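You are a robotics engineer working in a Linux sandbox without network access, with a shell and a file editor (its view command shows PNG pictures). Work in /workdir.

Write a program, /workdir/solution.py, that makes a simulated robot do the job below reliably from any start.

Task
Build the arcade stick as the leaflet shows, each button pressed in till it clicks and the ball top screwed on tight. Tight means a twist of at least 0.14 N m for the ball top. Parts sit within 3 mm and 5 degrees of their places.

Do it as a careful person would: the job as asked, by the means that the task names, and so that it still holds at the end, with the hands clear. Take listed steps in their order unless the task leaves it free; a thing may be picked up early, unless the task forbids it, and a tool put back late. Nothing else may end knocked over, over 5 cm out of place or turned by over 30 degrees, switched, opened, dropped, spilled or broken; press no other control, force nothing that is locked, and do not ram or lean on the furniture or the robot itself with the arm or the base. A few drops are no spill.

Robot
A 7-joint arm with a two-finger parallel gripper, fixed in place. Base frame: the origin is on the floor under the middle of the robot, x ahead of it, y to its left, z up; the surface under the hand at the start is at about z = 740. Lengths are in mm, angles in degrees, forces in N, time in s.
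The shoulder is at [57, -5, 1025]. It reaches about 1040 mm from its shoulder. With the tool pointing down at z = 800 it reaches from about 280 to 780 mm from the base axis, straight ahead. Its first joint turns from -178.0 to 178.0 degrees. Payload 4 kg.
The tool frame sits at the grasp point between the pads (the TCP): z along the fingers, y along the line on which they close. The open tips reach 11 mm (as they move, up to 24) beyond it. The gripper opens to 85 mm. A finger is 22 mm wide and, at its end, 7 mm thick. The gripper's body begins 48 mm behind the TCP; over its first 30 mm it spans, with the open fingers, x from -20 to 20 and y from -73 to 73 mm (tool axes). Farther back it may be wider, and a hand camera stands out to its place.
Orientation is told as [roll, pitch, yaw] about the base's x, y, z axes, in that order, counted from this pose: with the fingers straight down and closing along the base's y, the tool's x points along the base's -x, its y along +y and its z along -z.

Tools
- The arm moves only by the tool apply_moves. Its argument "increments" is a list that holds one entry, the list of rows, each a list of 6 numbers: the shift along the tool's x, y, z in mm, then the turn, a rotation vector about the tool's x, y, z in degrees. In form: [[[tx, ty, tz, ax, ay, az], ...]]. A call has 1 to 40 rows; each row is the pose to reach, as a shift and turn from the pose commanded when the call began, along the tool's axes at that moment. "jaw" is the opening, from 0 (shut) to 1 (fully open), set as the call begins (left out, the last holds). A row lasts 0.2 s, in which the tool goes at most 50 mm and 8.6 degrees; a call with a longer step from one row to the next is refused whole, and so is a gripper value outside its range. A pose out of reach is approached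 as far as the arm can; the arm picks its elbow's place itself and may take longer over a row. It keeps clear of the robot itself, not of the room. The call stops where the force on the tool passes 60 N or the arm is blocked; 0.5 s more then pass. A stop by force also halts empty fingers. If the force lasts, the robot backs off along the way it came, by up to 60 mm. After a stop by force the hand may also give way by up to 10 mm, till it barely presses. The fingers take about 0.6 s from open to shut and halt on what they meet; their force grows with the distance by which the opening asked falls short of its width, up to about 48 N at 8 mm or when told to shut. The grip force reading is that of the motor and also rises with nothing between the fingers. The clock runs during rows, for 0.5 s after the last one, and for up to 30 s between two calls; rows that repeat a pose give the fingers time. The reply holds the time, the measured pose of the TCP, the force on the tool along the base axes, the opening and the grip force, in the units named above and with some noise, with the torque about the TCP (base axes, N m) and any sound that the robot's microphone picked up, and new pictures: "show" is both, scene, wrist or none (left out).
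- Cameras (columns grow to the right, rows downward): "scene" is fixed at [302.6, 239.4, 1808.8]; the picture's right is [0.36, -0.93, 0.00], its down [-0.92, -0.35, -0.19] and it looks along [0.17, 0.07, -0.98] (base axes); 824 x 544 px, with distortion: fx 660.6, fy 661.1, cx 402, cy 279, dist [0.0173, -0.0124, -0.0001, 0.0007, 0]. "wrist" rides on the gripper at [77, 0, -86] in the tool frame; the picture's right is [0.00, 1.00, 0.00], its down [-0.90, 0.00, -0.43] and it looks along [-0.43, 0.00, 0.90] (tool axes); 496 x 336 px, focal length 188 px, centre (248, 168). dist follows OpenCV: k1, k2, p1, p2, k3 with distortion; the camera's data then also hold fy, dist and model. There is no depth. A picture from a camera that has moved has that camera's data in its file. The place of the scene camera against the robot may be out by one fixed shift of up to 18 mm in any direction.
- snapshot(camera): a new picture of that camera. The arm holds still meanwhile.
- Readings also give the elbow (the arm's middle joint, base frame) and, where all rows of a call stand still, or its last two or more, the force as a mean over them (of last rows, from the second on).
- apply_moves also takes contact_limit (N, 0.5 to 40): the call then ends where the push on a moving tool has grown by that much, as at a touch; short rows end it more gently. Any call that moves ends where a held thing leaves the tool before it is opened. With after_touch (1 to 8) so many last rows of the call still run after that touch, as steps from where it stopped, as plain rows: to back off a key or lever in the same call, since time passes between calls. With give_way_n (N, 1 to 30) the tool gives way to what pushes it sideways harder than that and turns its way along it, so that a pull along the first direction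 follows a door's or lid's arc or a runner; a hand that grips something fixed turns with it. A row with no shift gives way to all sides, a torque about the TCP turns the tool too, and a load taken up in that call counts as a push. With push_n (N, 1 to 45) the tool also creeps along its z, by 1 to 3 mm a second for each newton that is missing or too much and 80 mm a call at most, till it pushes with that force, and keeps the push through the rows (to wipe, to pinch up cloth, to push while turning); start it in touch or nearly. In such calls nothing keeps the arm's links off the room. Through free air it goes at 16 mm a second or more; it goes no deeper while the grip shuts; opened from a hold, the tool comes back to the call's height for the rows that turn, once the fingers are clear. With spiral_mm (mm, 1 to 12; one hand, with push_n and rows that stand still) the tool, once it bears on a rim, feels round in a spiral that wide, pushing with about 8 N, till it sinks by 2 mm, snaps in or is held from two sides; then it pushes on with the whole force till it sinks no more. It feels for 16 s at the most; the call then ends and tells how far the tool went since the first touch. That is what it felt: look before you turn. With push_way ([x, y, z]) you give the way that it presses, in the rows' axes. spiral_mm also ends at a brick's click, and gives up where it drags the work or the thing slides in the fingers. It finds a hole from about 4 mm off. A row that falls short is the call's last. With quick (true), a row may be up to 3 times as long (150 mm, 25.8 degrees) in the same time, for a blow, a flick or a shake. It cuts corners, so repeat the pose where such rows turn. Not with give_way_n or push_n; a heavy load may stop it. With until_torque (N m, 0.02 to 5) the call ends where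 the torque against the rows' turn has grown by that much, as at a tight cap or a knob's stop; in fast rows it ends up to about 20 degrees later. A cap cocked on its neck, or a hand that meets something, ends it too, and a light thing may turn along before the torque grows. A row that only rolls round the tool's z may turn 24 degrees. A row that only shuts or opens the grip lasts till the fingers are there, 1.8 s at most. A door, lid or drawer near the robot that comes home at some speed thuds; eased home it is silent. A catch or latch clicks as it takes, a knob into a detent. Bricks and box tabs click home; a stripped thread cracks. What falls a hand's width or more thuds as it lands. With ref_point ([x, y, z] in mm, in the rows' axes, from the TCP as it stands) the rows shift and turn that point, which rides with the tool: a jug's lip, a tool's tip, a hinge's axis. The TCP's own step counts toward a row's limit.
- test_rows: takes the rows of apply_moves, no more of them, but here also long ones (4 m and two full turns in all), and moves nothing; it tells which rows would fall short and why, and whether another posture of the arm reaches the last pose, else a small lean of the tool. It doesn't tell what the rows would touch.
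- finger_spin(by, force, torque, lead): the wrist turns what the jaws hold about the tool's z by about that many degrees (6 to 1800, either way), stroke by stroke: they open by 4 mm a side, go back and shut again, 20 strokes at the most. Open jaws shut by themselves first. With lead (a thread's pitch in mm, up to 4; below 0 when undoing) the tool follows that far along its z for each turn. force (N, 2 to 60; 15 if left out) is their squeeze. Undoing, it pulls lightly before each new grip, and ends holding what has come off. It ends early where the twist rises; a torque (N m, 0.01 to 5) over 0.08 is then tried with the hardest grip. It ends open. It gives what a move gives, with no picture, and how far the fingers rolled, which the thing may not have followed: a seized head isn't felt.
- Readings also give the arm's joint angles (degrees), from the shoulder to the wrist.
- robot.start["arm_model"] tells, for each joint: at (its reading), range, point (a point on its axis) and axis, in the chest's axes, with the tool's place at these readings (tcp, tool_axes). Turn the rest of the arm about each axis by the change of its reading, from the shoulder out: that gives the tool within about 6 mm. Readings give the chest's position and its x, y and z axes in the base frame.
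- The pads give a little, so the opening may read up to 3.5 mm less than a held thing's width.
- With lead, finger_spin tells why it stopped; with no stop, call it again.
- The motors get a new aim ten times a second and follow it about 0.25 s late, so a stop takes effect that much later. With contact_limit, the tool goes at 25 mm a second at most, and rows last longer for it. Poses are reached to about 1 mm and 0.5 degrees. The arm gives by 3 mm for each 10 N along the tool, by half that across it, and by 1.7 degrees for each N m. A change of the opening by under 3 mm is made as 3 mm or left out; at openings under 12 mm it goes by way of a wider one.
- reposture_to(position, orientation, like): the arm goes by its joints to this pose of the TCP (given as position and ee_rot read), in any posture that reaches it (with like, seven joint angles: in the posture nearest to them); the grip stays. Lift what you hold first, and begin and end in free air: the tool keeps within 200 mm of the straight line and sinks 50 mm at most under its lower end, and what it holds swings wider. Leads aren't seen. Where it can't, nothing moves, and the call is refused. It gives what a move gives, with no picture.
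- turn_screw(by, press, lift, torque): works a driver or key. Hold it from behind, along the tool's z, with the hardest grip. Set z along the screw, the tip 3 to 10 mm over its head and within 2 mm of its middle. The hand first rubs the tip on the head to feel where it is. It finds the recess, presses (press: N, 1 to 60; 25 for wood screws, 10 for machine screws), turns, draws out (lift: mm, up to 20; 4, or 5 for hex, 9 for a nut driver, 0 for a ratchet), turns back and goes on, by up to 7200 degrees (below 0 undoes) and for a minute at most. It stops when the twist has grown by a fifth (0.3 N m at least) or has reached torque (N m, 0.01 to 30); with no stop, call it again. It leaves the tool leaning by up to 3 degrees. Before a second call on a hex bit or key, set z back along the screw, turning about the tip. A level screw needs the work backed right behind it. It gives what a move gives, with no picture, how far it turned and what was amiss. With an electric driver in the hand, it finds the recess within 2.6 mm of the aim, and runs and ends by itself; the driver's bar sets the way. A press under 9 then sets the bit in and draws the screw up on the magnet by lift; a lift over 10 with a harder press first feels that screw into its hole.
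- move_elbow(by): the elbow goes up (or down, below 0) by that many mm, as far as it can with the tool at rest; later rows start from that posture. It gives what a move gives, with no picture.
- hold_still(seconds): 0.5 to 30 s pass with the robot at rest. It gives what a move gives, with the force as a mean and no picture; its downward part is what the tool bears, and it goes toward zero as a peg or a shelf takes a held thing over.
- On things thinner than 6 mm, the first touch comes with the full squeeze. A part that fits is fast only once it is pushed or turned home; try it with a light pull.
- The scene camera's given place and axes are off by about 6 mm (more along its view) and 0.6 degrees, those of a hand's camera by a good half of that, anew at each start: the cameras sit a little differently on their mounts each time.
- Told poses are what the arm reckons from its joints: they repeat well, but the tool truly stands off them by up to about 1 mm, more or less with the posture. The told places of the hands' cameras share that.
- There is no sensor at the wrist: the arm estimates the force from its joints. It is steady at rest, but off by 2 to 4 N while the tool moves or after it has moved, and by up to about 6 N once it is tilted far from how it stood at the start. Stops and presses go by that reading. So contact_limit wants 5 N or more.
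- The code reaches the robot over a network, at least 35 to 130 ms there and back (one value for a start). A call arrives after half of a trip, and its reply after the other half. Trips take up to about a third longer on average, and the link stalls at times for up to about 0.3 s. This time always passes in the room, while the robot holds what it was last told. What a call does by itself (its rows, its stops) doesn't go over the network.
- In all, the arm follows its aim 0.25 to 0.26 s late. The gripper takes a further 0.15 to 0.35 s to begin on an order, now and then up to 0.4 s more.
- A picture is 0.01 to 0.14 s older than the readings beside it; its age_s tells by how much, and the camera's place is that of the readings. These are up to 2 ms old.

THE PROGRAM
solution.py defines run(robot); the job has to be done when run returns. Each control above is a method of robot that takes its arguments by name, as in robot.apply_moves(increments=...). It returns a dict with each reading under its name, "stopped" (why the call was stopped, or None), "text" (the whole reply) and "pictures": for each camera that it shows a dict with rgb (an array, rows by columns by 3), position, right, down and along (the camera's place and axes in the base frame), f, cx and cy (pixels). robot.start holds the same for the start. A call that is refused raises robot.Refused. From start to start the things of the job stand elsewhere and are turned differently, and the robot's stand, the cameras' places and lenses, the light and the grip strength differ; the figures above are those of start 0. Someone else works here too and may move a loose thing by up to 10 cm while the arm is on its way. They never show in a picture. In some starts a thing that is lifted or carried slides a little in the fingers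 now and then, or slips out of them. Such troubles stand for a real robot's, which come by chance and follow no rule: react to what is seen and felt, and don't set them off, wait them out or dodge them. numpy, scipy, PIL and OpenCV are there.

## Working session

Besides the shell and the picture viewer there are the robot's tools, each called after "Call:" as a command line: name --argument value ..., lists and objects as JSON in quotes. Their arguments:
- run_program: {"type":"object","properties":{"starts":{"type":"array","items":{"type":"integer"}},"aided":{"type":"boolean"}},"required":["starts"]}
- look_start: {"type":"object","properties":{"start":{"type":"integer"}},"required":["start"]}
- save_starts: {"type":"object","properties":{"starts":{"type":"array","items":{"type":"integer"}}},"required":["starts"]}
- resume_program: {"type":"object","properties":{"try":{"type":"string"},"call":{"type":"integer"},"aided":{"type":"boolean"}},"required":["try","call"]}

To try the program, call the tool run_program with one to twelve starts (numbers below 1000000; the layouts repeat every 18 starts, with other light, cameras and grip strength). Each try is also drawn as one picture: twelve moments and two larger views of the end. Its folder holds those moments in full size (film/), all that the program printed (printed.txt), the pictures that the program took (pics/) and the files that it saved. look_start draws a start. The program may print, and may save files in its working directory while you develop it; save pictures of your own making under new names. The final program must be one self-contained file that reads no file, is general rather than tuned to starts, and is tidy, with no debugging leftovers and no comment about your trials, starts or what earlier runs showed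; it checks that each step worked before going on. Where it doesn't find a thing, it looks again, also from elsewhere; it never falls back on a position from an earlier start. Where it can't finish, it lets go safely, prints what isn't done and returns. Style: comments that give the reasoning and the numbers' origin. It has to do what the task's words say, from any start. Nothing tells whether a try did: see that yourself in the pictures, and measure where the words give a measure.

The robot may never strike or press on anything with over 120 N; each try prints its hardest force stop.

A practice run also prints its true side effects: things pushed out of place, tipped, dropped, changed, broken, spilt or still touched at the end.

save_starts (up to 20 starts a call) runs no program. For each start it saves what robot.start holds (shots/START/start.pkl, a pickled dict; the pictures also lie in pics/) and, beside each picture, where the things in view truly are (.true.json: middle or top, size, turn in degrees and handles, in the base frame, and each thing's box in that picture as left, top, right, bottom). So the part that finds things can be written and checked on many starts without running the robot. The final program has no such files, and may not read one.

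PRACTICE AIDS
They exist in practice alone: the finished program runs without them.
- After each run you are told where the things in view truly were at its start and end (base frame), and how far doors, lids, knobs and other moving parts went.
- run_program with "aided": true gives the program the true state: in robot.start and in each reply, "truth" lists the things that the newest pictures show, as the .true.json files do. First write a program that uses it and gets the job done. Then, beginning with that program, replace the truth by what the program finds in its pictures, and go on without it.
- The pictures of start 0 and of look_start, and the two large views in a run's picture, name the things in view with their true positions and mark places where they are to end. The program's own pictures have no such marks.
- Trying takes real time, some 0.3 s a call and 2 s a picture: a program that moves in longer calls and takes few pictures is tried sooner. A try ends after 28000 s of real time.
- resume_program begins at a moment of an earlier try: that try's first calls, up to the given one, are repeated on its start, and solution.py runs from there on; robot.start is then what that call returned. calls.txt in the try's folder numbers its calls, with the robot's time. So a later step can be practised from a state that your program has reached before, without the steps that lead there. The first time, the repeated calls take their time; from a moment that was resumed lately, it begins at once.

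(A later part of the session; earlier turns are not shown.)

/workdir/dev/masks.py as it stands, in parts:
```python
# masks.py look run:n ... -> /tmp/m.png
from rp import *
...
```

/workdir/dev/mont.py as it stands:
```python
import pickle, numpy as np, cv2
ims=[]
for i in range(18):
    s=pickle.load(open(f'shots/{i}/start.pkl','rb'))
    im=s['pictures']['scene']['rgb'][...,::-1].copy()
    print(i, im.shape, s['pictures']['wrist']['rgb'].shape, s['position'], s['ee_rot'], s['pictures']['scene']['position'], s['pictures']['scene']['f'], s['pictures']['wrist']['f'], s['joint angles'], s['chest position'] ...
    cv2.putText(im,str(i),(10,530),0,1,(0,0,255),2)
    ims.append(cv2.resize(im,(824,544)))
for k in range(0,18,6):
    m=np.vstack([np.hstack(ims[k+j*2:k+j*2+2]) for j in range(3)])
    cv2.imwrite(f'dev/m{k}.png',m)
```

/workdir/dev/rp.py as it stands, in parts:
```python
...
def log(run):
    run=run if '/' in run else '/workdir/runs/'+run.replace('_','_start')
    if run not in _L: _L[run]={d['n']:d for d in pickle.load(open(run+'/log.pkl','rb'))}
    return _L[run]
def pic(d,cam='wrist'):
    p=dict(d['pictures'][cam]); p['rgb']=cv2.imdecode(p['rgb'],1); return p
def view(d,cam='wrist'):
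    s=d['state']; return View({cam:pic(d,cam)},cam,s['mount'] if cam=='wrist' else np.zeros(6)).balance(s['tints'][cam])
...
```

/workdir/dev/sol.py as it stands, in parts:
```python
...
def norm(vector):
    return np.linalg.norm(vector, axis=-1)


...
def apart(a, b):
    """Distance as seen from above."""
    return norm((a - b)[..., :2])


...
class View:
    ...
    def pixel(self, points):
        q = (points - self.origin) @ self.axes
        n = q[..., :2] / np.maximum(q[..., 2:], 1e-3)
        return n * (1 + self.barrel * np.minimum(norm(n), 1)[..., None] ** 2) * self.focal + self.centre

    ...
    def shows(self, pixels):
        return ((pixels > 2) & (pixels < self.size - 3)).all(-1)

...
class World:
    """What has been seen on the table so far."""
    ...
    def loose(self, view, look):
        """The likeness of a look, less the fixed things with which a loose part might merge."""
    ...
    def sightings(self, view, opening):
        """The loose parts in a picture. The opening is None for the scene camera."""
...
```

Call:
run_program --starts '[216,219,222,224,230,231,232,233]' --aided true

```text
start 216: the program ran to its end; ended at 1305 s after 483 calls; force stops 0; side effects: none; picture: runs/045_start216/film.png
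truly, at the start (base frame, mm): arcade stick case middle [431.0, 389.0, 784.0], turned -45.0 degrees; shaft sleeve middle [300.0, 571.0, 753.0], turned -16.0 degrees; dust washer middle [200.0, 605.0, 762.0], turned -34.0 degrees; red button middle [649.0, 252.0, 752.0], turned -152.0 degrees; yellow button middle [598.0, 150.0, 752.0], turned -161.0 degrees; green button middle [300.0, 298.0, 752.0], turned -178.0 degrees; blue button middle [610.0, 430.0, 752.0], turned -131.0 degrees; green button middle [710.0, 65.0, 752.0], turned 45.0 degrees; blue button middle [562.0, 228.0, 752.0], turned 105.0 degrees; red button middle [662.0, 90.0, 752.0], turned 37.0 degrees; yellow button middle [480.0, 170.0, 752.0], turned -42.0 degrees; white button middle [64.0, 520.0, 752.0], turned -131.0 degrees; white button middle [358.0, 666.0, 752.0], turned -122.0 degrees; white button middle [227.0, 373.0, 752.0], turned -79.0 degrees; ball top middle [267.0, 697.0, 757.0], turned -1.0 degrees
truly, at the end (base frame, mm): arcade stick case middle [431.0, 389.0, 784.0], turned -45.0 degrees; shaft sleeve middle [358.0, 446.0, 805.0], turned -178.0 degrees; dust washer middle [357.0, 446.0, 793.0], turned -59.0 degrees; red button middle [426.0, 401.0, 787.0], turned -120.0 degrees; yellow button middle [481.0, 297.0, 787.0], turned 127.0 degrees; green button middle [489.0, 357.0, 787.0], turned 111.0 degrees; blue button middle [432.0, 355.0, 787.0], turned -35.0 degrees; green button middle [396.0, 371.0, 787.0], turned 91.0 degrees; blue button middle [511.0, 326.0, 787.0], turned 81.0 degrees; red button middle [459.0, 328.0, 787.0], turned 31.0 degrees; yellow button middle [462.0, 384.0, 787.0], turned 67.0 degrees; white button middle [554.0, 369.0, 787.0], turned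 129.0 degrees; white button middle [527.0, 396.0, 787.0], turned 54.0 degrees; white button middle [500.0, 423.0, 787.0], turned -35.0 degrees; ball top middle [358.0, 446.0, 836.0], turned -6.0 degrees; leaflet middle [664.0, 680.0, 873.0], turned -47.0 degrees
18 button 1 (white): INJECTED drop at [-177.4  -40.7   -5.9]
87 button 2 (white): INJECTED drop at [173.9   7.7   2.3]
191 button 5 (yellow): INJECTED drop at [-177.2   46.    -1.8]
239 button 7 (blue): INJECTED drop at [170.4   8.8   1.4]
325 button 11 (yellow): INJECTED drop at [-172.8   10.3   -2.3]
395 the sleeve: INJECTED drop at [176.9  38.5  -2.6]
483 The arcade stick is built.

start 219: the program ran to its end; ended at 1084 s after 440 calls; force stops 0; side effects: as button on the floor; picture: runs/045_start219/film.png
truly, at the start (base frame, mm): arcade stick case middle [499.0, 374.0, 784.0], turned 128.0 degrees; shaft sleeve middle [237.0, 693.0, 753.0], turned 21.0 degrees; dust washer middle [312.0, 602.0, 762.0], turned -40.0 degrees; red button middle [615.0, 207.0, 752.0], turned -107.0 degrees; yellow button middle [686.0, 183.0, 752.0], turned -124.0 degrees; green button middle [594.0, 112.0, 752.0], turned -73.0 degrees; blue button middle [644.0, 70.0, 752.0], turned -3.0 degrees; green button middle [429.0, 201.0, 752.0], turned 112.0 degrees; blue button middle [773.0, 153.0, 752.0], turned 6.0 degrees; red button middle [580.0, 3.0, 752.0], turned -77.0 degrees; yellow button middle [665.0, 253.0, 752.0], turned 88.0 degrees; white button middle [190.0, 604.0, 752.0], turned 37.0 degrees; white button middle [336.0, 278.0, 752.0], turned -34.0 degrees; white button middle [194.0, 529.0, 752.0], turned 58.0 degrees; ball top middle [255.0, 385.0, 757.0], turned -38.0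 degrees; peg block middle [312.0, 602.0, 752.0], turned -40.0 degrees
truly, at the end (base frame, mm): arcade stick case middle [499.0, 374.0, 784.0], turned 128.0 degrees; shaft sleeve middle [237.0, 693.0, 753.0], turned 21.0 degrees; dust washer middle [312.0, 602.0, 762.0], turned -40.0 degrees; red button middle [617.0, 206.0, 752.0], turned -104.0 degrees; yellow button middle [686.0, 183.0, 752.0], turned -124.0 degrees; green button middle [594.0, 112.0, 752.0], turned -73.0 degrees; blue button middle [644.0, 70.0, 752.0], turned -3.0 degrees; green button middle [429.0, 201.0, 752.0], turned 112.0 degrees; blue button middle [773.0, 153.0, 752.0], turned 6.0 degrees; red button middle [580.0, 3.0, 752.0], turned -77.0 degrees; yellow button middle [665.0, 253.0, 752.0], turned 88.0 degrees; white button middle [427.0, 349.0, 787.0], turned 4.0 degrees; white button middle [404.0, 379.0, 787.0], turned -61.0 degrees; ball top middle [255.0, 385.0, 757.0], turned -38.0 degrees; leaflet middle [743.0, 472.0, 873.0], turned -44.0 degrees; peg block middle [312.0, 602.0, 752.0], turned -40.0 degrees
17 button 1 (white): INJECTED drop at [-77.7 120.5   3.1]
26 button 1 (white): the white part is no longer where it was
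57 button 2 (white): INJECTED drop at [-177.7   26.2    4.3]
126 button 3 (white): no white part is to be seen
170 button 3 (white): no white part is to be seen
220 button 3 (white): no white part is to be seen
264 button 3 (white): no white part is to be seen
304 button 3 (white): no white part is to be seen
346 button 3 (white): no white part is to be seen
388 button 3 (white): no white part is to be seen
438 button 3 (white): no white part is to be seen
438 Stopped: button 3 (white) failed 8 times.
440 Not done: button 3 (white), button 4 (red), button 5 (yellow), button 6 (green), button 7 (blue), button 8 (green), button 9 (blue), button 10 (red), button 11 (yellow), the sleeve, the washer, the ball top.

start 222: the program ran to its end; ended at 1237 s after 459 calls; force stops 0; side effects: as button on the floor; picture: runs/045_start222/film.png
truly, at the start (base frame, mm): arcade stick case middle [546.0, 337.0, 784.0], turned 31.0 degrees; shaft sleeve middle [171.0, 512.0, 753.0], turned 98.0 degrees; dust washer middle [352.0, 539.0, 762.0], turned -51.0 degrees; red button middle [788.0, 337.0, 752.0], turned -27.0 degrees; yellow button middle [741.0, 195.0, 752.0], turned 128.0 degrees; green button middle [822.0, 220.0, 752.0], turned 70.0 degrees; blue button middle [704.0, 105.0, 752.0], turned -56.0 degrees; green button middle [555.0, 91.0, 752.0], turned 124.0 degrees; blue button middle [773.0, 141.0, 752.0], turned -41.0 degrees; red button middle [625.0, 144.0, 752.0], turned 83.0 degrees; yellow button middle [763.0, 60.0, 752.0], turned 72.0 degrees; white button middle [392.0, 656.0, 752.0], turned -70.0 degrees; white button middle [535.0, 572.0, 752.0], turned -74.0 degrees; white button middle [250.0, 423.0, 752.0], turned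 16.0 degrees; ball top middle [196.0, 565.0, 757.0], turned -143.0 degrees
truly, at the end (base frame, mm): arcade stick case middle [546.0, 337.0, 784.0], turned 31.0 degrees; shaft sleeve middle [171.0, 512.0, 753.0], turned 98.0 degrees; dust washer middle [352.0, 539.0, 762.0], turned -51.0 degrees; red button middle [788.0, 337.0, 752.0], turned -27.0 degrees; yellow button middle [741.0, 195.0, 752.0], turned 128.0 degrees; green button middle [822.0, 220.0, 752.0], turned 70.0 degrees; blue button middle [704.0, 105.0, 752.0], turned -56.0 degrees; green button middle [555.0, 91.0, 752.0], turned 124.0 degrees; blue button middle [773.0, 141.0, 752.0], turned -41.0 degrees; red button middle [625.0, 144.0, 752.0], turned 83.0 degrees; yellow button middle [763.0, 60.0, 752.0], turned 72.0 degrees; white button middle [530.0, 411.0, 787.0], turned -99.0 degrees; white button middle [563.0, 431.0, 787.0], turned -12.0 degrees; ball top middle [196.0, 565.0, 757.0], turned -143.0 degrees; leaflet middle [782.0, 574.0, 873.0], turned -39.0 degrees; peg block middle [352.0, 539.0, 752.0], turned -51.0 degrees
17 button 1 (white): INJECTED drop at [-176.3  -22.1    2.5]
117 button 3 (white): no white part is to be seen
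181 button 3 (white): the fingers missed the white part
197 button 3 (white): the fingers missed the white part
255 button 3 (white): no white part is to be seen
289 button 3 (white): the fingers missed the white part
368 button 3 (white): no white part is to be seen
422 button 3 (white): no white part is to be seen
457 button 3 (white): the fingers missed the white part
457 Stopped: button 3 (white) failed 8 times.
459 Not done: button 3 (white), button 4 (red), button 5 (yellow), button 6 (green), button 7 (blue), button 8 (green), button 9 (blue), button 10 (red), button 11 (yellow), the sleeve, the washer, the ball top.

start 224: the program ran to its end; ended at 1191 s after 514 calls; force stops 0; side effects: none; picture: runs/045_start224/film.png
truly, at the start (base frame, mm): arcade stick case middle [480.0, -80.0, 784.0], turned -90.0 degrees; shaft sleeve middle [596.0, 129.0, 753.0], turned 23.0 degrees; dust washer middle [473.0, 187.0, 762.0], turned -79.0 degrees; red button middle [556.0, -388.0, 752.0], turned -153.0 degrees; yellow button middle [394.0, -386.0, 752.0], turned -160.0 degrees; green button middle [330.0, -417.0, 752.0], turned 160.0 degrees; blue button middle [357.0, -502.0, 752.0], turned 114.0 degrees; green button middle [474.0, -295.0, 752.0], turned -71.0 degrees; blue button middle [482.0, -472.0, 752.0], turned 37.0 degrees; red button middle [624.0, -149.0, 752.0], turned -104.0 degrees; yellow button middle [335.0, -188.0, 752.0], turned 107.0 degrees; white button middle [649.0, -50.0, 752.0], turned -19.0 degrees; white button middle [688.0, 195.0, 752.0], turned -60.0 degrees; white button middle [351.0, 252.0, 752.0], turned 104.0 degrees; ball top middle [325.0, 137.0, 757.0], turned -101.0 degrees
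truly, at the end (base frame, mm): arcade stick case middle [480.0, -80.0, 784.0], turned -90.0 degrees; shaft sleeve middle [596.0, 129.0, 753.0], turned 23.0 degrees; dust washer middle [473.0, 187.0, 762.0], turned -79.0 degrees; red button middle [484.0, -68.0, 787.0], turned -120.0 degrees; yellow button middle [394.0, -386.0, 752.0], turned -160.0 degrees; green button middle [498.0, -143.0, 787.0], turned -177.0 degrees; blue button middle [357.0, -502.0, 752.0], turned 114.0 degrees; green button middle [281.0, -38.0, 756.0], turned -29.0 degrees; blue button middle [492.0, -181.0, 787.0], turned 18.0 degrees; red button middle [626.0, -147.0, 752.0], turned -103.0 degrees; yellow button middle [498.0, -105.0, 787.0], turned 78.0 degrees; white button middle [552.0, -181.0, 787.0], turned -96.0 degrees; white button middle [552.0, -105.0, 787.0], turned -93.0 degrees; white button middle [552.0, -143.0, 787.0], turned 5.0 degrees; ball top middle [325.0, 137.0, 757.0], turned -101.0 degrees; peg block middle [473.0, 187.0, 752.0], turned -79.0 degrees
20 button 1 (white): INJECTED drop at [-171.1  -30.4    3.5]
51 button 2 (white): INJECTED drop at [ 98.2 123.4   4.7]
110 button 3 (white): the white part is no longer where it was
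216 button 6 (green): INJECTED drop at [ -58.2 -120.1   -1.2]
227 button 6 (green): the fingers missed the green part
294 button 8 (green): no green part is to be seen
325 button 8 (green): no green part is to be seen
358 button 8 (green): no green part is to be seen
388 button 8 (green): no green part is to be seen
419 button 8 (green): no green part is to be seen
450 button 8 (green): no green part is to be seen
481 button 8 (green): no green part is to be seen
512 button 8 (green): no green part is to be seen
512 Stopped: button 8 (green) failed 8 times.
514 Not done: button 8 (green), button 9 (blue), button 10 (red), button 11 (yellow), the sleeve, the washer, the ball top.

start 230: the program ran to its end; ended at 1347 s after 521 calls; force stops 0; side effects: none; picture: runs/045_start230/film.png
truly, at the start (base frame, mm): arcade stick case middle [396.0, 424.0, 784.0], turned -45.0 degrees; shaft sleeve middle [107.0, 665.0, 753.0], turned 27.0 degrees; dust washer middle [235.0, 672.0, 762.0], turned -56.0 degrees; red button middle [464.0, 157.0, 752.0], turned -128.0 degrees; yellow button middle [284.0, 312.0, 752.0], turned 179.0 degrees; green button middle [728.0, 371.0, 752.0], turned -169.0 degrees; blue button middle [348.0, 256.0, 752.0], turned 109.0 degrees; green button middle [565.0, 292.0, 752.0], turned 58.0 degrees; blue button middle [669.0, 420.0, 752.0], turned -111.0 degrees; red button middle [702.0, 119.0, 752.0], turned 154.0 degrees; yellow button middle [632.0, 267.0, 752.0], turned -128.0 degrees; white button middle [153.0, 551.0, 752.0], turned 179.0 degrees; white button middle [233.0, 374.0, 752.0], turned 126.0 degrees; white button middle [135.0, 483.0, 752.0], turned 43.0 degrees; ball top middle [229.0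, 841.0, 756.0], turned 128.0 degrees
truly, at the end (base frame, mm): arcade stick case middle [396.0, 425.0, 784.0], turned -45.0 degrees; dust washer middle [323.0, 481.0, 793.0], turned -77.0 degrees; red button middle [391.0, 436.0, 787.0], turned -91.0 degrees; yellow button middle [427.0, 420.0, 787.0], turned 124.0 degrees; green button middle [361.0, 406.0, 787.0], turned -142.0 degrees; blue button middle [476.0, 362.0, 787.0], turned 169.0 degrees; green button middle [454.0, 393.0, 787.0], turned 155.0 degrees; blue button middle [397.0, 390.0, 787.0], turned -131.0 degrees; red button middle [424.0, 363.0, 787.0], turned 127.0 degrees; yellow button middle [446.0, 332.0, 787.0], turned -54.0 degrees; white button middle [519.0, 404.0, 787.0], turned 83.0 degrees; white button middle [465.0, 458.0, 787.0], turned 114.0 degrees; white button middle [492.0, 431.0, 787.0], turned 65.0 degrees; ball top middle [323.0, 482.0, 836.0], turned -180.0 degrees; peg block middle [235.0, 672.0, 752.0], turned -56.0 degrees; leaflet middle [554.0, 739.0, 873.0], turned -50.0 degrees
176 button 10 (red): INJECTED drop at [176.1  44.9  -6.5]
255 the sleeve: INJECTED drop at [-176.8  -65.4    0. ]
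360 the ball top: INJECTED drop at [171.8 -12.1   4.8]
473 the ball top: the ball part could not be made ready
521 The arcade stick is built.

start 231: the program ran to its end; ended at 1575 s after 651 calls; force stops 0; side effects: none; picture: runs/045_start231/film.png
truly, at the start (base frame, mm): arcade stick case middle [537.0, 354.0, 784.0], turned -45.0 degrees; shaft sleeve middle [261.0, 463.0, 753.0], turned 74.0 degrees; dust washer middle [389.0, 586.0, 762.0], turned -48.0 degrees; red button middle [572.0, 100.0, 752.0], turned 102.0 degrees; yellow button middle [778.0, 229.0, 752.0], turned -118.0 degrees; green button middle [756.0, 109.0, 752.0], turned -132.0 degrees; blue button middle [590.0, 523.0, 752.0], turned 82.0 degrees; green button middle [669.0, 35.0, 752.0], turned 36.0 degrees; blue button middle [637.0, 138.0, 752.0], turned -1.0 degrees; red button middle [796.0, -17.0, 752.0], turned -54.0 degrees; yellow button middle [863.0, 74.0, 752.0], turned 53.0 degrees; white button middle [316.0, 512.0, 752.0], turned 137.0 degrees; white button middle [538.0, 617.0, 752.0], turned 119.0 degrees; white button middle [422.0, 716.0, 752.0], turned -57.0 degrees; ball top middle [232.0, 646.0, 757.0], turned 13.0 degrees
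truly, at the end (base frame, mm): arcade stick case middle [536.0, 353.0, 784.0], turned -45.0 degrees; shaft sleeve middle [464.0, 410.0, 805.0], turned -155.0 degrees; dust washer middle [464.0, 410.0, 793.0], turned -63.0 degrees; red button middle [531.0, 364.0, 787.0], turned 136.0 degrees; yellow button middle [567.0, 348.0, 787.0], turned -132.0 degrees; green button middle [594.0, 321.0, 787.0], turned -147.0 degrees; blue button middle [616.0, 290.0, 787.0], turned 9.0 degrees; green button middle [501.0, 335.0, 787.0], turned 69.0 degrees; blue button middle [537.0, 318.0, 787.0], turned -45.0 degrees; red button middle [564.0, 291.0, 787.0], turned 36.0 degrees; yellow button middle [586.0, 260.0, 787.0], turned 29.0 degrees; white button middle [659.0, 332.0, 787.0], turned -58.0 degrees; white button middle [605.0, 386.0, 787.0], turned 106.0 degrees; white button middle [632.0, 359.0, 787.0], turned -61.0 degrees; ball top middle [446.0, 498.0, 759.0], turned 67.0 degrees; peg block middle [387.0, 588.0, 752.0], turned -48.0 degrees
39 button 2 (white): INJECTED drop at [-35.1 124.2  -1.9]
82 button 2 (white): the white part has moved
108 button 3 (white): the white part has moved
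117 button 3 (white): the white part has moved
156 button 3 (white): INJECTED drop at [-176.2   59.    -1. ]
300 button 9 (blue): INJECTED drop at [176.3 -20.6   0.8]
375 the sleeve: INJECTED drop at [174.1 -34.1  -1.6]
425 the sleeve: no sleeve part is to be seen
447 the sleeve: no sleeve part is to be seen
488 the ball top: INJECTED drop at [-176.1   34.3   -4.7]
511 RAKED ball [-167.5   38.9  -29.1] tilt 91
533 the ball top: no ball part is to be seen
554 the ball top: no ball part is to be seen
574 the ball top: no ball part is to be seen
594 the ball top: no ball part is to be seen
612 the ball top: no ball part is to be seen
630 the ball top: no ball part is to be seen
649 the ball top: no ball part is to be seen
649 Stopped: the ball top failed 8 times.
651 Not done: the ball top.

start 232: the program ran to its end; ended at 1217 s after 527 calls; force stops 0; side effects: none; picture: runs/045_start232/film.png
truly, at the start (base frame, mm): arcade stick case middle [446.0, 408.0, 784.0], turned -33.0 degrees; shaft sleeve middle [111.0, 680.0, 753.0], turned 174.0 degrees; dust washer middle [262.0, 686.0, 762.0], turned -56.0 degrees; red button middle [526.0, 194.0, 752.0], turned -13.0 degrees; yellow button middle [572.0, 142.0, 752.0], turned 123.0 degrees; green button middle [626.0, 495.0, 752.0], turned -34.0 degrees; blue button middle [704.0, 227.0, 752.0], turned 129.0 degrees; green button middle [643.0, 92.0, 752.0], turned -32.0 degrees; blue button middle [708.0, 71.0, 752.0], turned 70.0 degrees; red button middle [669.0, 281.0, 752.0], turned 86.0 degrees; yellow button middle [618.0, 192.0, 752.0], turned 103.0 degrees; white button middle [243.0, 544.0, 752.0], turned 32.0 degrees; white button middle [357.0, 723.0, 752.0], turned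 23.0 degrees; white button middle [200.0, 604.0, 752.0], turned -50.0 degrees; ball top middle [139.0, 545.0, 757.0], turned -69.0 degrees
truly, at the end (base frame, mm): arcade stick case middle [445.0, 407.0, 784.0], turned -34.0 degrees; shaft sleeve middle [111.0, 680.0, 753.0], turned 174.0 degrees; dust washer middle [262.0, 686.0, 762.0], turned -56.0 degrees; red button middle [437.0, 417.0, 787.0], turned -21.0 degrees; yellow button middle [572.0, 142.0, 752.0], turned 123.0 degrees; green button middle [507.0, 387.0, 787.0], turned -78.0 degrees; blue button middle [536.0, 361.0, 787.0], turned -139.0 degrees; green button middle [414.0, 382.0, 787.0], turned 115.0 degrees; blue button middle [453.0, 373.0, 787.0], turned -171.0 degrees; red button middle [606.0, 445.0, 756.0], turned 111.0 degrees; yellow button middle [476.0, 408.0, 787.0], turned 111.0 degrees; white button middle [506.0, 453.0, 787.0], turned -21.0 degrees; white button middle [569.0, 411.0, 787.0], turned -125.0 degrees; white button middle [537.0, 432.0, 787.0], turned -121.0 degrees; ball top middle [139.0, 545.0, 757.0], turned -69.0 degrees; leaflet middle [668.0, 703.0, 873.0], turned -57.0 degrees
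56 button 3 (white): INJECTED drop at [171.1  75.   -0.8]
137 button 5 (yellow): INJECTED drop at [  64.2 -126.4    3.9]
226 button 7 (blue): INJECTED drop at [-169.8  -79.9   -7.6]
280 button 8 (green): INJECTED drop at [171.8  42.8  -2.2]
309 button 9 (blue): INJECTED drop at [-172.4   34.6   -3.1]
358 button 10 (red): INJECTED drop at [115.2 124.8   0.3]
387 button 10 (red): no red part is to be seen
410 button 10 (red): no red part is to be seen
433 button 10 (red): no red part is to be seen
456 button 10 (red): no red part is to be seen
480 button 10 (red): no red part is to be seen
502 button 10 (red): no red part is to be seen
523 button 10 (red): no red part is to be seen
523 Stopped: button 10 (red) failed 8 times.
527 Not done: button 10 (red), button 11 (yellow), the sleeve, the washer, the ball top.

start 233: the program ran to its end; ended at 774 s after 321 calls; force stops 0; side effects: none; picture: runs/045_start233/film.png
truly, at the start (base frame, mm): arcade stick case middle [502.0, 389.0, 784.0], turned -45.0 degrees; shaft sleeve middle [157.0, 520.0, 753.0], turned 163.0 degrees; dust washer middle [271.0, 565.0, 762.0], turned -12.0 degrees; red button middle [801.0, 127.0, 752.0], turned 177.0 degrees; yellow button middle [506.0, 191.0, 752.0], turned -148.0 degrees; green button middle [767.0, 196.0, 752.0], turned -172.0 degrees; blue button middle [639.0, 221.0, 752.0], turned -103.0 degrees; green button middle [791.0, 324.0, 752.0], turned -40.0 degrees; blue button middle [688.0, 154.0, 752.0], turned -4.0 degrees; red button middle [770.0, 59.0, 752.0], turned -87.0 degrees; yellow button middle [697.0, 298.0, 752.0], turned 57.0 degrees; white button middle [407.0, 262.0, 752.0], turned -129.0 degrees; white button middle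 [413.0, 656.0, 752.0], turned 105.0 degrees; white button middle [204.0, 457.0, 752.0], turned -44.0 degrees; ball top middle [193.0, 705.0, 757.0], turned -79.0 degrees; peg block middle [271.0, 565.0, 752.0], turned -12.0 degrees
truly, at the end (base frame, mm): arcade stick case middle [502.0, 389.0, 784.0], turned -45.0 degrees; shaft sleeve middle [157.0, 520.0, 753.0], turned 163.0 degrees; dust washer middle [271.0, 565.0, 762.0], turned -12.0 degrees; red button middle [496.0, 400.0, 787.0], turned 164.0 degrees; yellow button middle [669.0, 293.0, 752.0], turned -58.0 degrees; green button middle [767.0, 196.0, 752.0], turned -172.0 degrees; blue button middle [642.0, 222.0, 752.0], turned -102.0 degrees; green button middle [791.0, 324.0, 752.0], turned -40.0 degrees; blue button middle [688.0, 154.0, 752.0], turned -4.0 degrees; red button middle [770.0, 59.0, 752.0], turned -87.0 degrees; yellow button middle [705.0, 294.0, 752.0], turned 65.0 degrees; white button middle [570.0, 422.0, 787.0], turned 55.0 degrees; white button middle [597.0, 396.0, 787.0], turned 29.0 degrees; white button middle [624.0, 369.0, 787.0], turned -132.0 degrees; ball top middle [193.0, 705.0, 757.0], turned -79.0 degrees; leaflet middle [688.0, 652.0, 873.0], turned -56.0 degrees
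23 button 1 (white): INJECTED drop at [-172.6  -19.5    2.3]
88 button 4 (red): INJECTED drop at [175.2 -64.8  -1.4]
151 button 5 (yellow): INJECTED drop at [171.7  60.2  -3.4]
182 button 5 (yellow): no yellow part is to be seen
203 button 5 (yellow): no yellow part is to be seen
227 button 5 (yellow): no yellow part is to be seen
248 button 5 (yellow): no yellow part is to be seen
273 button 5 (yellow): no yellow part is to be seen
296 button 5 (yellow): no yellow part is to be seen
319 button 5 (yellow): no yellow part is to be seen
319 Stopped: button 5 (yellow) failed 8 times.
321 Not done: button 5 (yellow), button 6 (green), button 7 (blue), button 8 (green), button 9 (blue), button 10 (red), button 11 (yellow), the sleeve, the washer, the ball top.
```

```bash
cd /workdir && cat /tmp/mont.py; cat > /tmp/s1.py <<'EOF'
# crops round a true position in all later pictures
from rp import *
run,a,b=sys.argv[1],int(sys.argv[2]),int(sys.argv[3]); P=np.array([float(x) for x in sys.argv[4].split(',')]); look=sys.argv[5]
L=log(run); tiles=[]
for n,d in L.items():
    if a<=n<=b and 'state' in d:
        for cam in d['pictures']:
            v=view(d,cam); px=v.pixel(P)
            if not v.shows(px): continue
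            s=d['state']; w=World(s['case']); w.leaflet=s['leaflet']; w.filled=s['filled']; w.block=s['block']; w.dropped=s['dropped']; w.wanted={look}
            found=[p for p in w.sightings(v,None if cam=='scene' else 85) if apart(p.at,P)<40]
            r=int(max(25,60*v.focal[0]/norm(P-v.origin)))
            im=cv2.copyMakeBorder(v.rgb.astype(np.uint8),r,r,r,r,0); m=cv2.copyMakeBorder((w.loose(v,look)>0).astype(np.uint8),r,r,r,r,0)
            x,y=px.astype(int); t=cv2.resize(im[y:y+2*r,x:x+2*r],(200,200),interpolation=cv2.INTER_CUBIC); m=cv2.resize(m[y:y+2*r,x:x+2*r],(200,200),interpolation=cv2.INTER_NEAREST)
            t=np.ascontiguousarray(t); cv2.drawContours(t,cv2.findContours(m,cv2.RETR_LIST,cv2.CHAIN_APPROX_NONE)[0],-1,(255,0,255),1)
            cv2.putText(t,f'{n}{cam[0]} {len(found)}',(3,14),0,0.5,(0,0,0),2); tiles.append(t)
tiles=tiles[:int(sys.argv[6]) if len(sys.argv)>6 else 12]
while len(tiles)%6: tiles.append(np.zeros((200,200,3),np.uint8))
cv2.imwrite(sys.argv[7] if len(sys.argv)>7 else '/tmp/m.png',np.vstack([np.hstack(tiles[i:i+6]) for i in range(0,len(tiles),6)])[...,::-1])
EOF
./py /tmp/s1.py 045_232 358 410 606,445,756 red 6 /tmp/a.png; ./py /tmp/s1.py 045_231 511 560 446,498,759 red 12 /tmp/b.png; ./py /tmp/s1.py 045_233 151 200 687,293,752 yellow 6 /tmp/c.png; ./py /tmp/s1.py 045_224 227 300 281,-38,756 green 6 /tmp/d.png
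python -c "
import cv2,numpy as np
cv2.imwrite('/tmp/m.png',np.vstack([cv2.imread(f'/tmp/{c}.png') for c in 'abcd']))"
```

```text
import sys, cv2, numpy as np
out, run, cols = sys.argv[1], sys.argv[2], int(sys.argv[3])
ims=[]
for n in sys.argv[4:]:
    im=cv2.imread(f'/workdir/runs/{run}/pics/{int(n):03d}_wrist.png')
    if im is None: im=cv2.resize(cv2.imread(f'/workdir/runs/{run}/pics/{int(n):03d}_scene.png'),(496,336))
    cv2.putText(im,n,(4,16),0,0.6,(0,255,255),2); ims.append(im)
while len(ims)%cols: ims.append(np.zeros_like(ims[0]))
cv2.imwrite(out,np.vstack([np.hstack(ims[i:i+cols]) for i in range(0,len(ims),cols)]))
```

View /tmp/m.png

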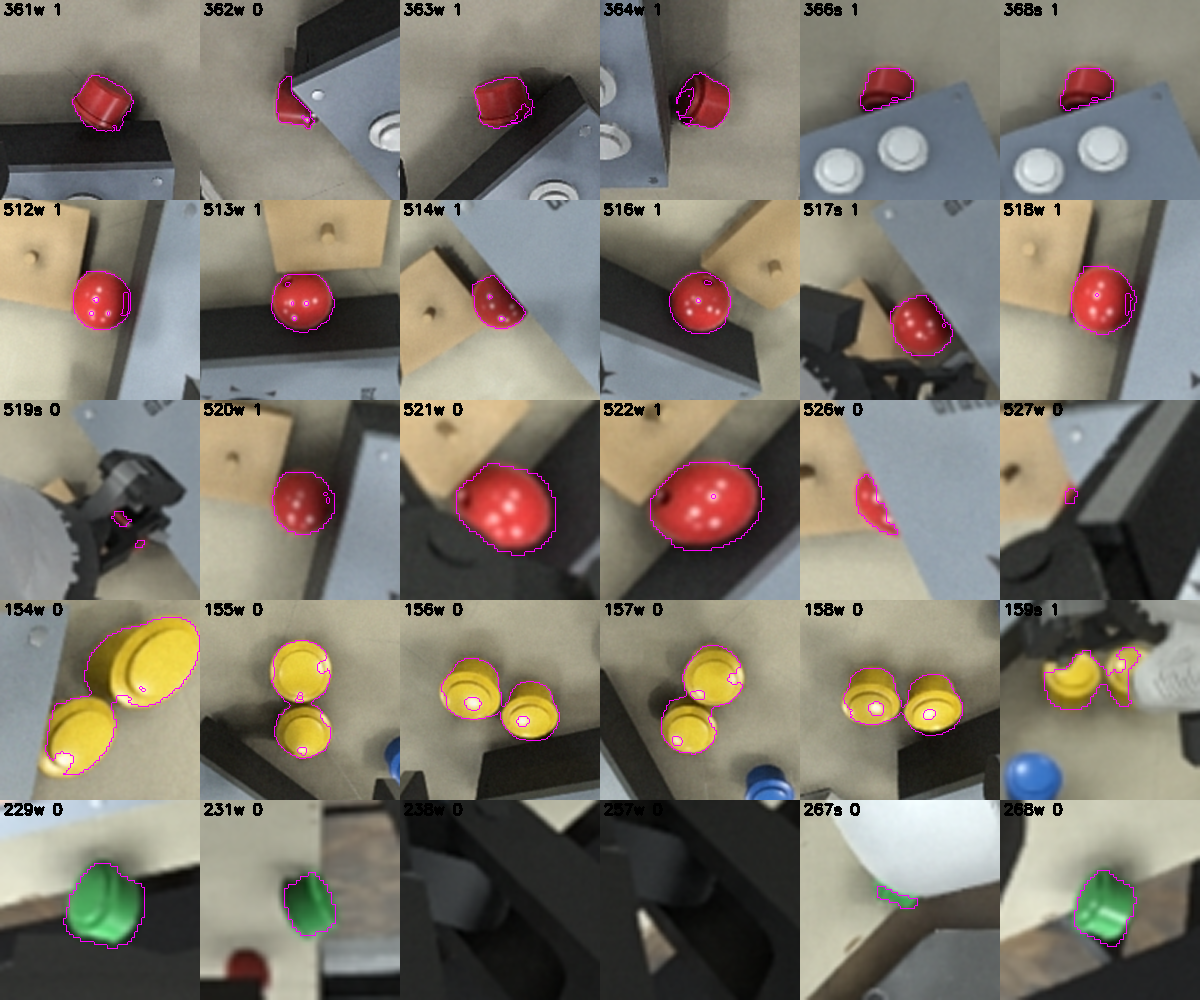

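```bash
cd /workdir && awk '/INJECTED drop at \[115.2/{f=1} f' runs/045_start232/log.txt | cut -c1-170 | head -24; echo; awk '/RAKED ball/{f=1} f' runs/045_start231/log.txt | cut -c1-170 | head -24; echo;  awk '/INJECTED drop at \[ -58.2/{f=1} f' runs/045_start224/log.txt | cut -c1-190 | head -22
```

```text
>>> button 10 (red): INJECTED drop at [115.2 124.8   0.3]
  359 845.9 recover/rise/go [604.2, 442.7, 849.7] F [-0.2, -0.8, -2.7] w 46.7 q [14, 80, -12, 27, -2]  
  360 847.9 mount_button/look_at/travel [484.9, 351.3, 872.4] F [1.4, -0.1, -2.8] w 84.9 q [12, 79, -9, 60, 7]  
SHOWS_BUTTON False (9, 'red')
  361 850.1 locate/examine/look_at/travel [611.9, 446.3, 825.2] F [0.2, -0.9, -2.9] w 84.9 q [8, 25, -8, 84, 17]  
FIT_PART red [599.4 441.4 756.5] [-0.9 -0.4  0.1] views 1 misfit 0.47 lead 0.17 TRUE red button d=[ 6.6  3.6 -0.5] tilt 82 yaw 111.0
  362 854.5 locate/examine/look_at/travel [612.5, 413.2, 841.5] F [0.6, -1.4, -3.4] w 84.9 q [16, 44, -36, 77, -82]  
  363 857.6 locate/examine/look_at/travel [599.3, 441.5, 826.6] F [0.7, -1.0, -1.1] w 84.9 q [14, 34, -13, 80, -26]  
FIT_PART red [599.6 441.6 756.5] [-0.9 -0.4  0.1] views 2 misfit 0.60 lead 0.14 TRUE red button d=[ 6.4  3.4 -0.5] tilt 82 yaw 111.0
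FIT_PART red [599.3 441.6 756.5] [-0.9 -0.4  0.1] views 1 misfit 0.48 lead 0.16 TRUE red button d=[ 6.7  3.4 -0.5] tilt 82 yaw 111.0
  364 862.6 locate/examine/look_at/travel [574.3, 459.6, 840.4] F [-1.1, -2.2, -2.1] w 84.9 q [2, 43, 19, 74, 89]  
FIT_PART ball [606.4 445.6 756.4] [0. 0. 1.] views 2 misfit 0.82 lead 0.02 TRUE red button d=[-0.4 -0.6 -0.4] tilt 82 yaw 111.0
  365 867.7 locate/examine/look_at/travel [136.3, 542.7, 829.2] F [0.8, -0.2, -2.0] w 84.9 q [6, 82, -5, 54, 4]  
FIT_PART ball [139.  545.6 756.4] [0. 0. 1.] views 1 misfit 0.18 lead 0.26 TRUE ball top d=[ 0.  -0.6  0.6] tilt 0 yaw -69.0
  367 870.2 locate/search/look_at/travel [135.7, 574.6, 909.7] F [0.9, -1.9, -2.6] w 84.9 q [6, 68, -5, 69, 3]  
  369 873.2 locate/search/look_at/travel [156.5, 730.0, 908.5] F [1.2, -0.6, -2.1] w 84.9 q [8, 24, -7, 84, 2]  
  370 875.8 locate/search/look_at/travel [377.8, 664.7, 907.5] F [1.1, -1.6, -1.7] w 84.9 q [8, 25, -8, 83, 3]  
  371 878.4 locate/search/look_at/travel [308.8, 524.3, 910.6] F [0.4, -0.5, -2.3] w 84.9 q [10, 68, -7, 69, 5]  
  372 880.7 locate/search/look_at/travel [231.8, 361.6, 910.4] F [1.3, 0.1, -3.1] w 84.9 q [8, 107, -4, 52, 4]  
  373 882.6 locate/search/look_at/travel [334.9, 290.4, 910.2] F [0.6, -0.9, -2.0] w 84.9 q [16, 108, -8, 52, 8]  
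  374 884.6 locate/search/look_at/travel [411.4, 191.6, 910.5] F [0.2, -0.6, -2.7] w 84.9 q [22, 108, -10, 52, 10]  
  376 887.3 locate/search/look_at/travel [569.8, 277.0, 910.0] F [0.5, -0.8, -1.8] w 84.9 q [21, 68, -15, 70, 10]  
  377 889.5 locate/search/look_at/travel [707.0, 352.0, 908.5] F [-0.3, 0.0, -2.2] w 84.9 q [19, 25, -18, 84, 4]  
  378 892.0 locate/search/look_at/travel [566.0, 534.3, 908.2] F [-0.1, -1.0, -2.6] w 84.9 q [19, 26, -17, 83, 5]  

>>> RAKED ball [-167.5   38.9  -29.1] tilt 91
  512 1273.3 locate/examine/look_at/travel [425.3, 486.4, 832.2] F [0.7, 0.1, -0.4] w 84.8 q [10, 66, -9, 63, 6]  
FIT_PART ball [445.9 497.8 755.8] [0. 0. 1.] views 1 misfit 0.43 lead 0.06 TRUE ball top d=[0.1 0.2 3.2] tilt 89 yaw 67.0
  513 1276.9 locate/examine/look_at/travel [431.1, 516.9, 821.3] F [1.1, -0.2, 0.1] w 84.8 q [2, 44, 16, 81, 61]  
FIT_PART red [448.2 501.4 767.9] [0.4 0.2 0.9] views 2 misfit 0.67 lead 0.07 TRUE ball top d=[-2.2 -3.4 -8.9] tilt 89 yaw 67.0
FIT_PART ball [445.9 497.8 755.8] [0. 0. 1.] views 1 misfit 0.43 lead 0.06 TRUE ball top d=[0.1 0.2 3.2] tilt 89 yaw 67.0
  514 1282.1 locate/examine/look_at/travel [446.3, 497.8, 826.2] F [0.1, 0.6, -1.0] w 84.8 q [18, 60, -16, 67, -36]  
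FIT_PART red [445.1 501.7 757.1] [-0.3  0.2 -0.9] views 2 misfit 0.92 lead 0.01 TRUE ball top d=[ 0.9 -3.7  1.9] tilt 89 yaw 67.0
  515 1287.5 locate/examine/look_at/travel [422.8, 504.8, 822.5] F [0.3, -0.8, -0.4] w 84.8 q [-6, 74, 30, 53, 84]  
  516 1288.7 locate/examine/look_at/travel [421.9, 504.7, 822.5] F [0.4, -0.5, 0.1] w 84.8 q [-8, 76, 32, 52, 89]  
FIT_PART red [441.9 504.8 761.3] [-0.6  0.8  0.2] views 3 misfit 1.01 lead 0.02 TRUE ball top d=[ 4.1 -6.8 -2.3] tilt 89 yaw 67.0
FIT_PART red [447.5 500.7 765.2] [0.1 0.4 0.9] views 2 misfit 0.70 lead 0.05 TRUE ball top d=[-1.5 -2.7 -6.2] tilt 89 yaw 67.0
  518 1294.7 locate/search/look_at/travel [396.9, 472.4, 909.3] F [-0.4, 0.0, 0.6] w 84.8 q [9, 68, -6, 69, 4]  
  520 1297.5 locate/search/look_at/travel [487.2, 598.9, 907.2] F [-0.2, 0.5, -0.2] w 84.8 q [8, 25, -8, 84, 2]  
  521 1300.3 locate/search/look_at/travel [281.5, 701.3, 908.2] F [0.2, 0.7, -0.8] w 84.8 q [6, 25, -5, 83, 1]  
  522 1302.3 locate/search/look_at/travel [235.0, 552.8, 908.9] F [0.2, -0.3, -0.3] w 84.8 q [6, 69, -4, 68, 4]  
  523 1305.0 locate/search/look_at/travel [55.4, 579.7, 909.3] F [-0.1, -0.3, 0.1] w 84.8 q [2, 68, -2, 70, 2]  
  524 1308.4 locate/search/look_at/travel [292.4, 325.3, 908.8] F [-0.7, 0.6, -0.7] w 84.8 q [14, 108, -7, 51, 7]  
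  525 1310.7 locate/search/look_at/travel [381.7, 237.2, 908.9] F [-0.1, 0.2, -0.8] w 84.8 q [20, 108, -9, 52, 10]  
  526 1313.3 locate/search/look_at/travel [526.8, 344.2, 909.6] F [-0.3, -1.2, 0.0] w 84.8 q [19, 69, -14, 70, 9]  
  527 1315.4 locate/search/look_at/travel [652.4, 436.9, 908.1] F [-0.7, -0.5, -0.1] w 84.8 q [18, 25, -16, 84, 4]  
  528 1317.8 locate/search/look_at/travel [758.5, 232.2, 907.3] F [0.2, 0.7, -1.4] w 84.8 q [18, 26, -17, 83, 4]  
  529 1320.3 locate/search/look_at/travel [610.8, 183.1, 910.0] F [0.6, 0.6, -0.1] w 84.8 q [21, 69, -15, 70, 10]  
  531 1322.8 locate/search/look_at/travel [640.5, 4.0, 909.5] F [-0.1, -0.3, -0.5] w 84.8 q [25, 68, -18, 71, 12]  

>>> button 6 (green): INJECTED drop at [ -58.2 -120.1   -1.2]
  217 522.0 recover/rise/go [372.3, -21.6, 845.6] F [0.4, -0.3, -1.1] w 47.3 q [3, 94, 0, 80, 4]  
  218 523.8 mount_button/look_at/travel [478.1, -122.8, 867.3] F [-0.1, 0.1, -1.5] w 85.3 q [7, 97, -4, 57, 4]  
  219 525.0 mount_button/look_at/travel [498.4, -143.2, 871.6] F [-0.2, -0.3, -1.9] w 85.3 q [7, 99, -5, 50, 5]  
SHOWS_BUTTON False (5, 'green')
  220 527.6 locate/examine/look_at/travel [360.5, -21.1, 824.8] F [0.9, 0.3, -1.4] w 85.3 q [2, 131, -2, 27, 2]  
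  221 529.9 locate/examine/look_at/travel [384.2, -0.9, 839.0] F [0.6, -1.0, -1.1] w 85.3 q [-4, 111, 14, 55, 20]  
  222 534.5 locate/examine/look_at/travel [330.6, -418.3, 828.7] F [0.6, 0.1, -1.6] w 85.3 q [17, 94, -14, 48, 12]  
FIT_PART green [ 329.7 -416.8  758.8] [0. 0. 1.] views 1 misfit 0.44 lead 0.25 TRUE green button d=[ 0.3 -0.2 -6.8] tilt 0 yaw 160.0
  223 540.2 fetch/grip/close_on/travel [330.4, -416.8, 823.2] F [0.8, 0.7, -2.0] w 70.4 q [17, 94, -15, 48, 13]  
LOOK_AGAIN green [ 329.8 -416.8  758.8] TRUE green button d=[ 0.2 -0.2 -6.8] tilt 0 yaw 160.0
  224 541.7 fetch/grip/close_on/go [330.5, -417.0, 811.8] F [0.9, 0.9, -0.9] w 47.3 q [17, 95, -15, 46, 13]  
  225 544.7 grip/close_on/feel/go [329.8, -416.6, 777.4] F [-0.2, 0.0, -0.3] w 47.3 q [15, 96, -16, 42, 14]  
  226 546.9 fetch/grip/close_on/stay [329.9, -416.7, 777.6] F [-0.1, 0.0, -0.2] w 0.0 q [15, 96, -16, 42, 14]  
  227 548.9 grip/close_on/open/stay [329.9, -416.7, 777.6] F [0.0, -0.1, -0.2] w 47.3 q [15, 96, -16, 42, 14]  
>>> button 6 (green): the fingers missed the green part
  228 549.8 recover/rise/go [330.0, -416.2, 818.1] F [0.4, -0.8, -1.5] w 47.3 q [17, 95, -15, 47, 13]  
  229 552.8 mount_button/look_at/travel [499.1, -143.4, 870.8] F [-0.6, 1.2, -1.6] w 85.3 q [9, 98, -6, 50, 5]  
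SHOWS_BUTTON False (5, 'green')
  230 556.3 locate/examine/look_at/travel [330.7, -416.8, 827.8] F [-0.4, -0.5, -1.6] w 85.3 q [18, 94, -15, 49, 13]  
  231 559.0 locate/examine/look_at/travel [325.2, -439.9, 823.4] F [0.4, 1.0, -2.1] w 85.3 q [24, 72, -29, 78, -19]  
  232 561.9 locate/examine/look_at/travel [386.6, -428.1, 827.9] F [0.6, -1.4, -2.5] w 85.3 q [17, 85, -15, 54, 12]  
```

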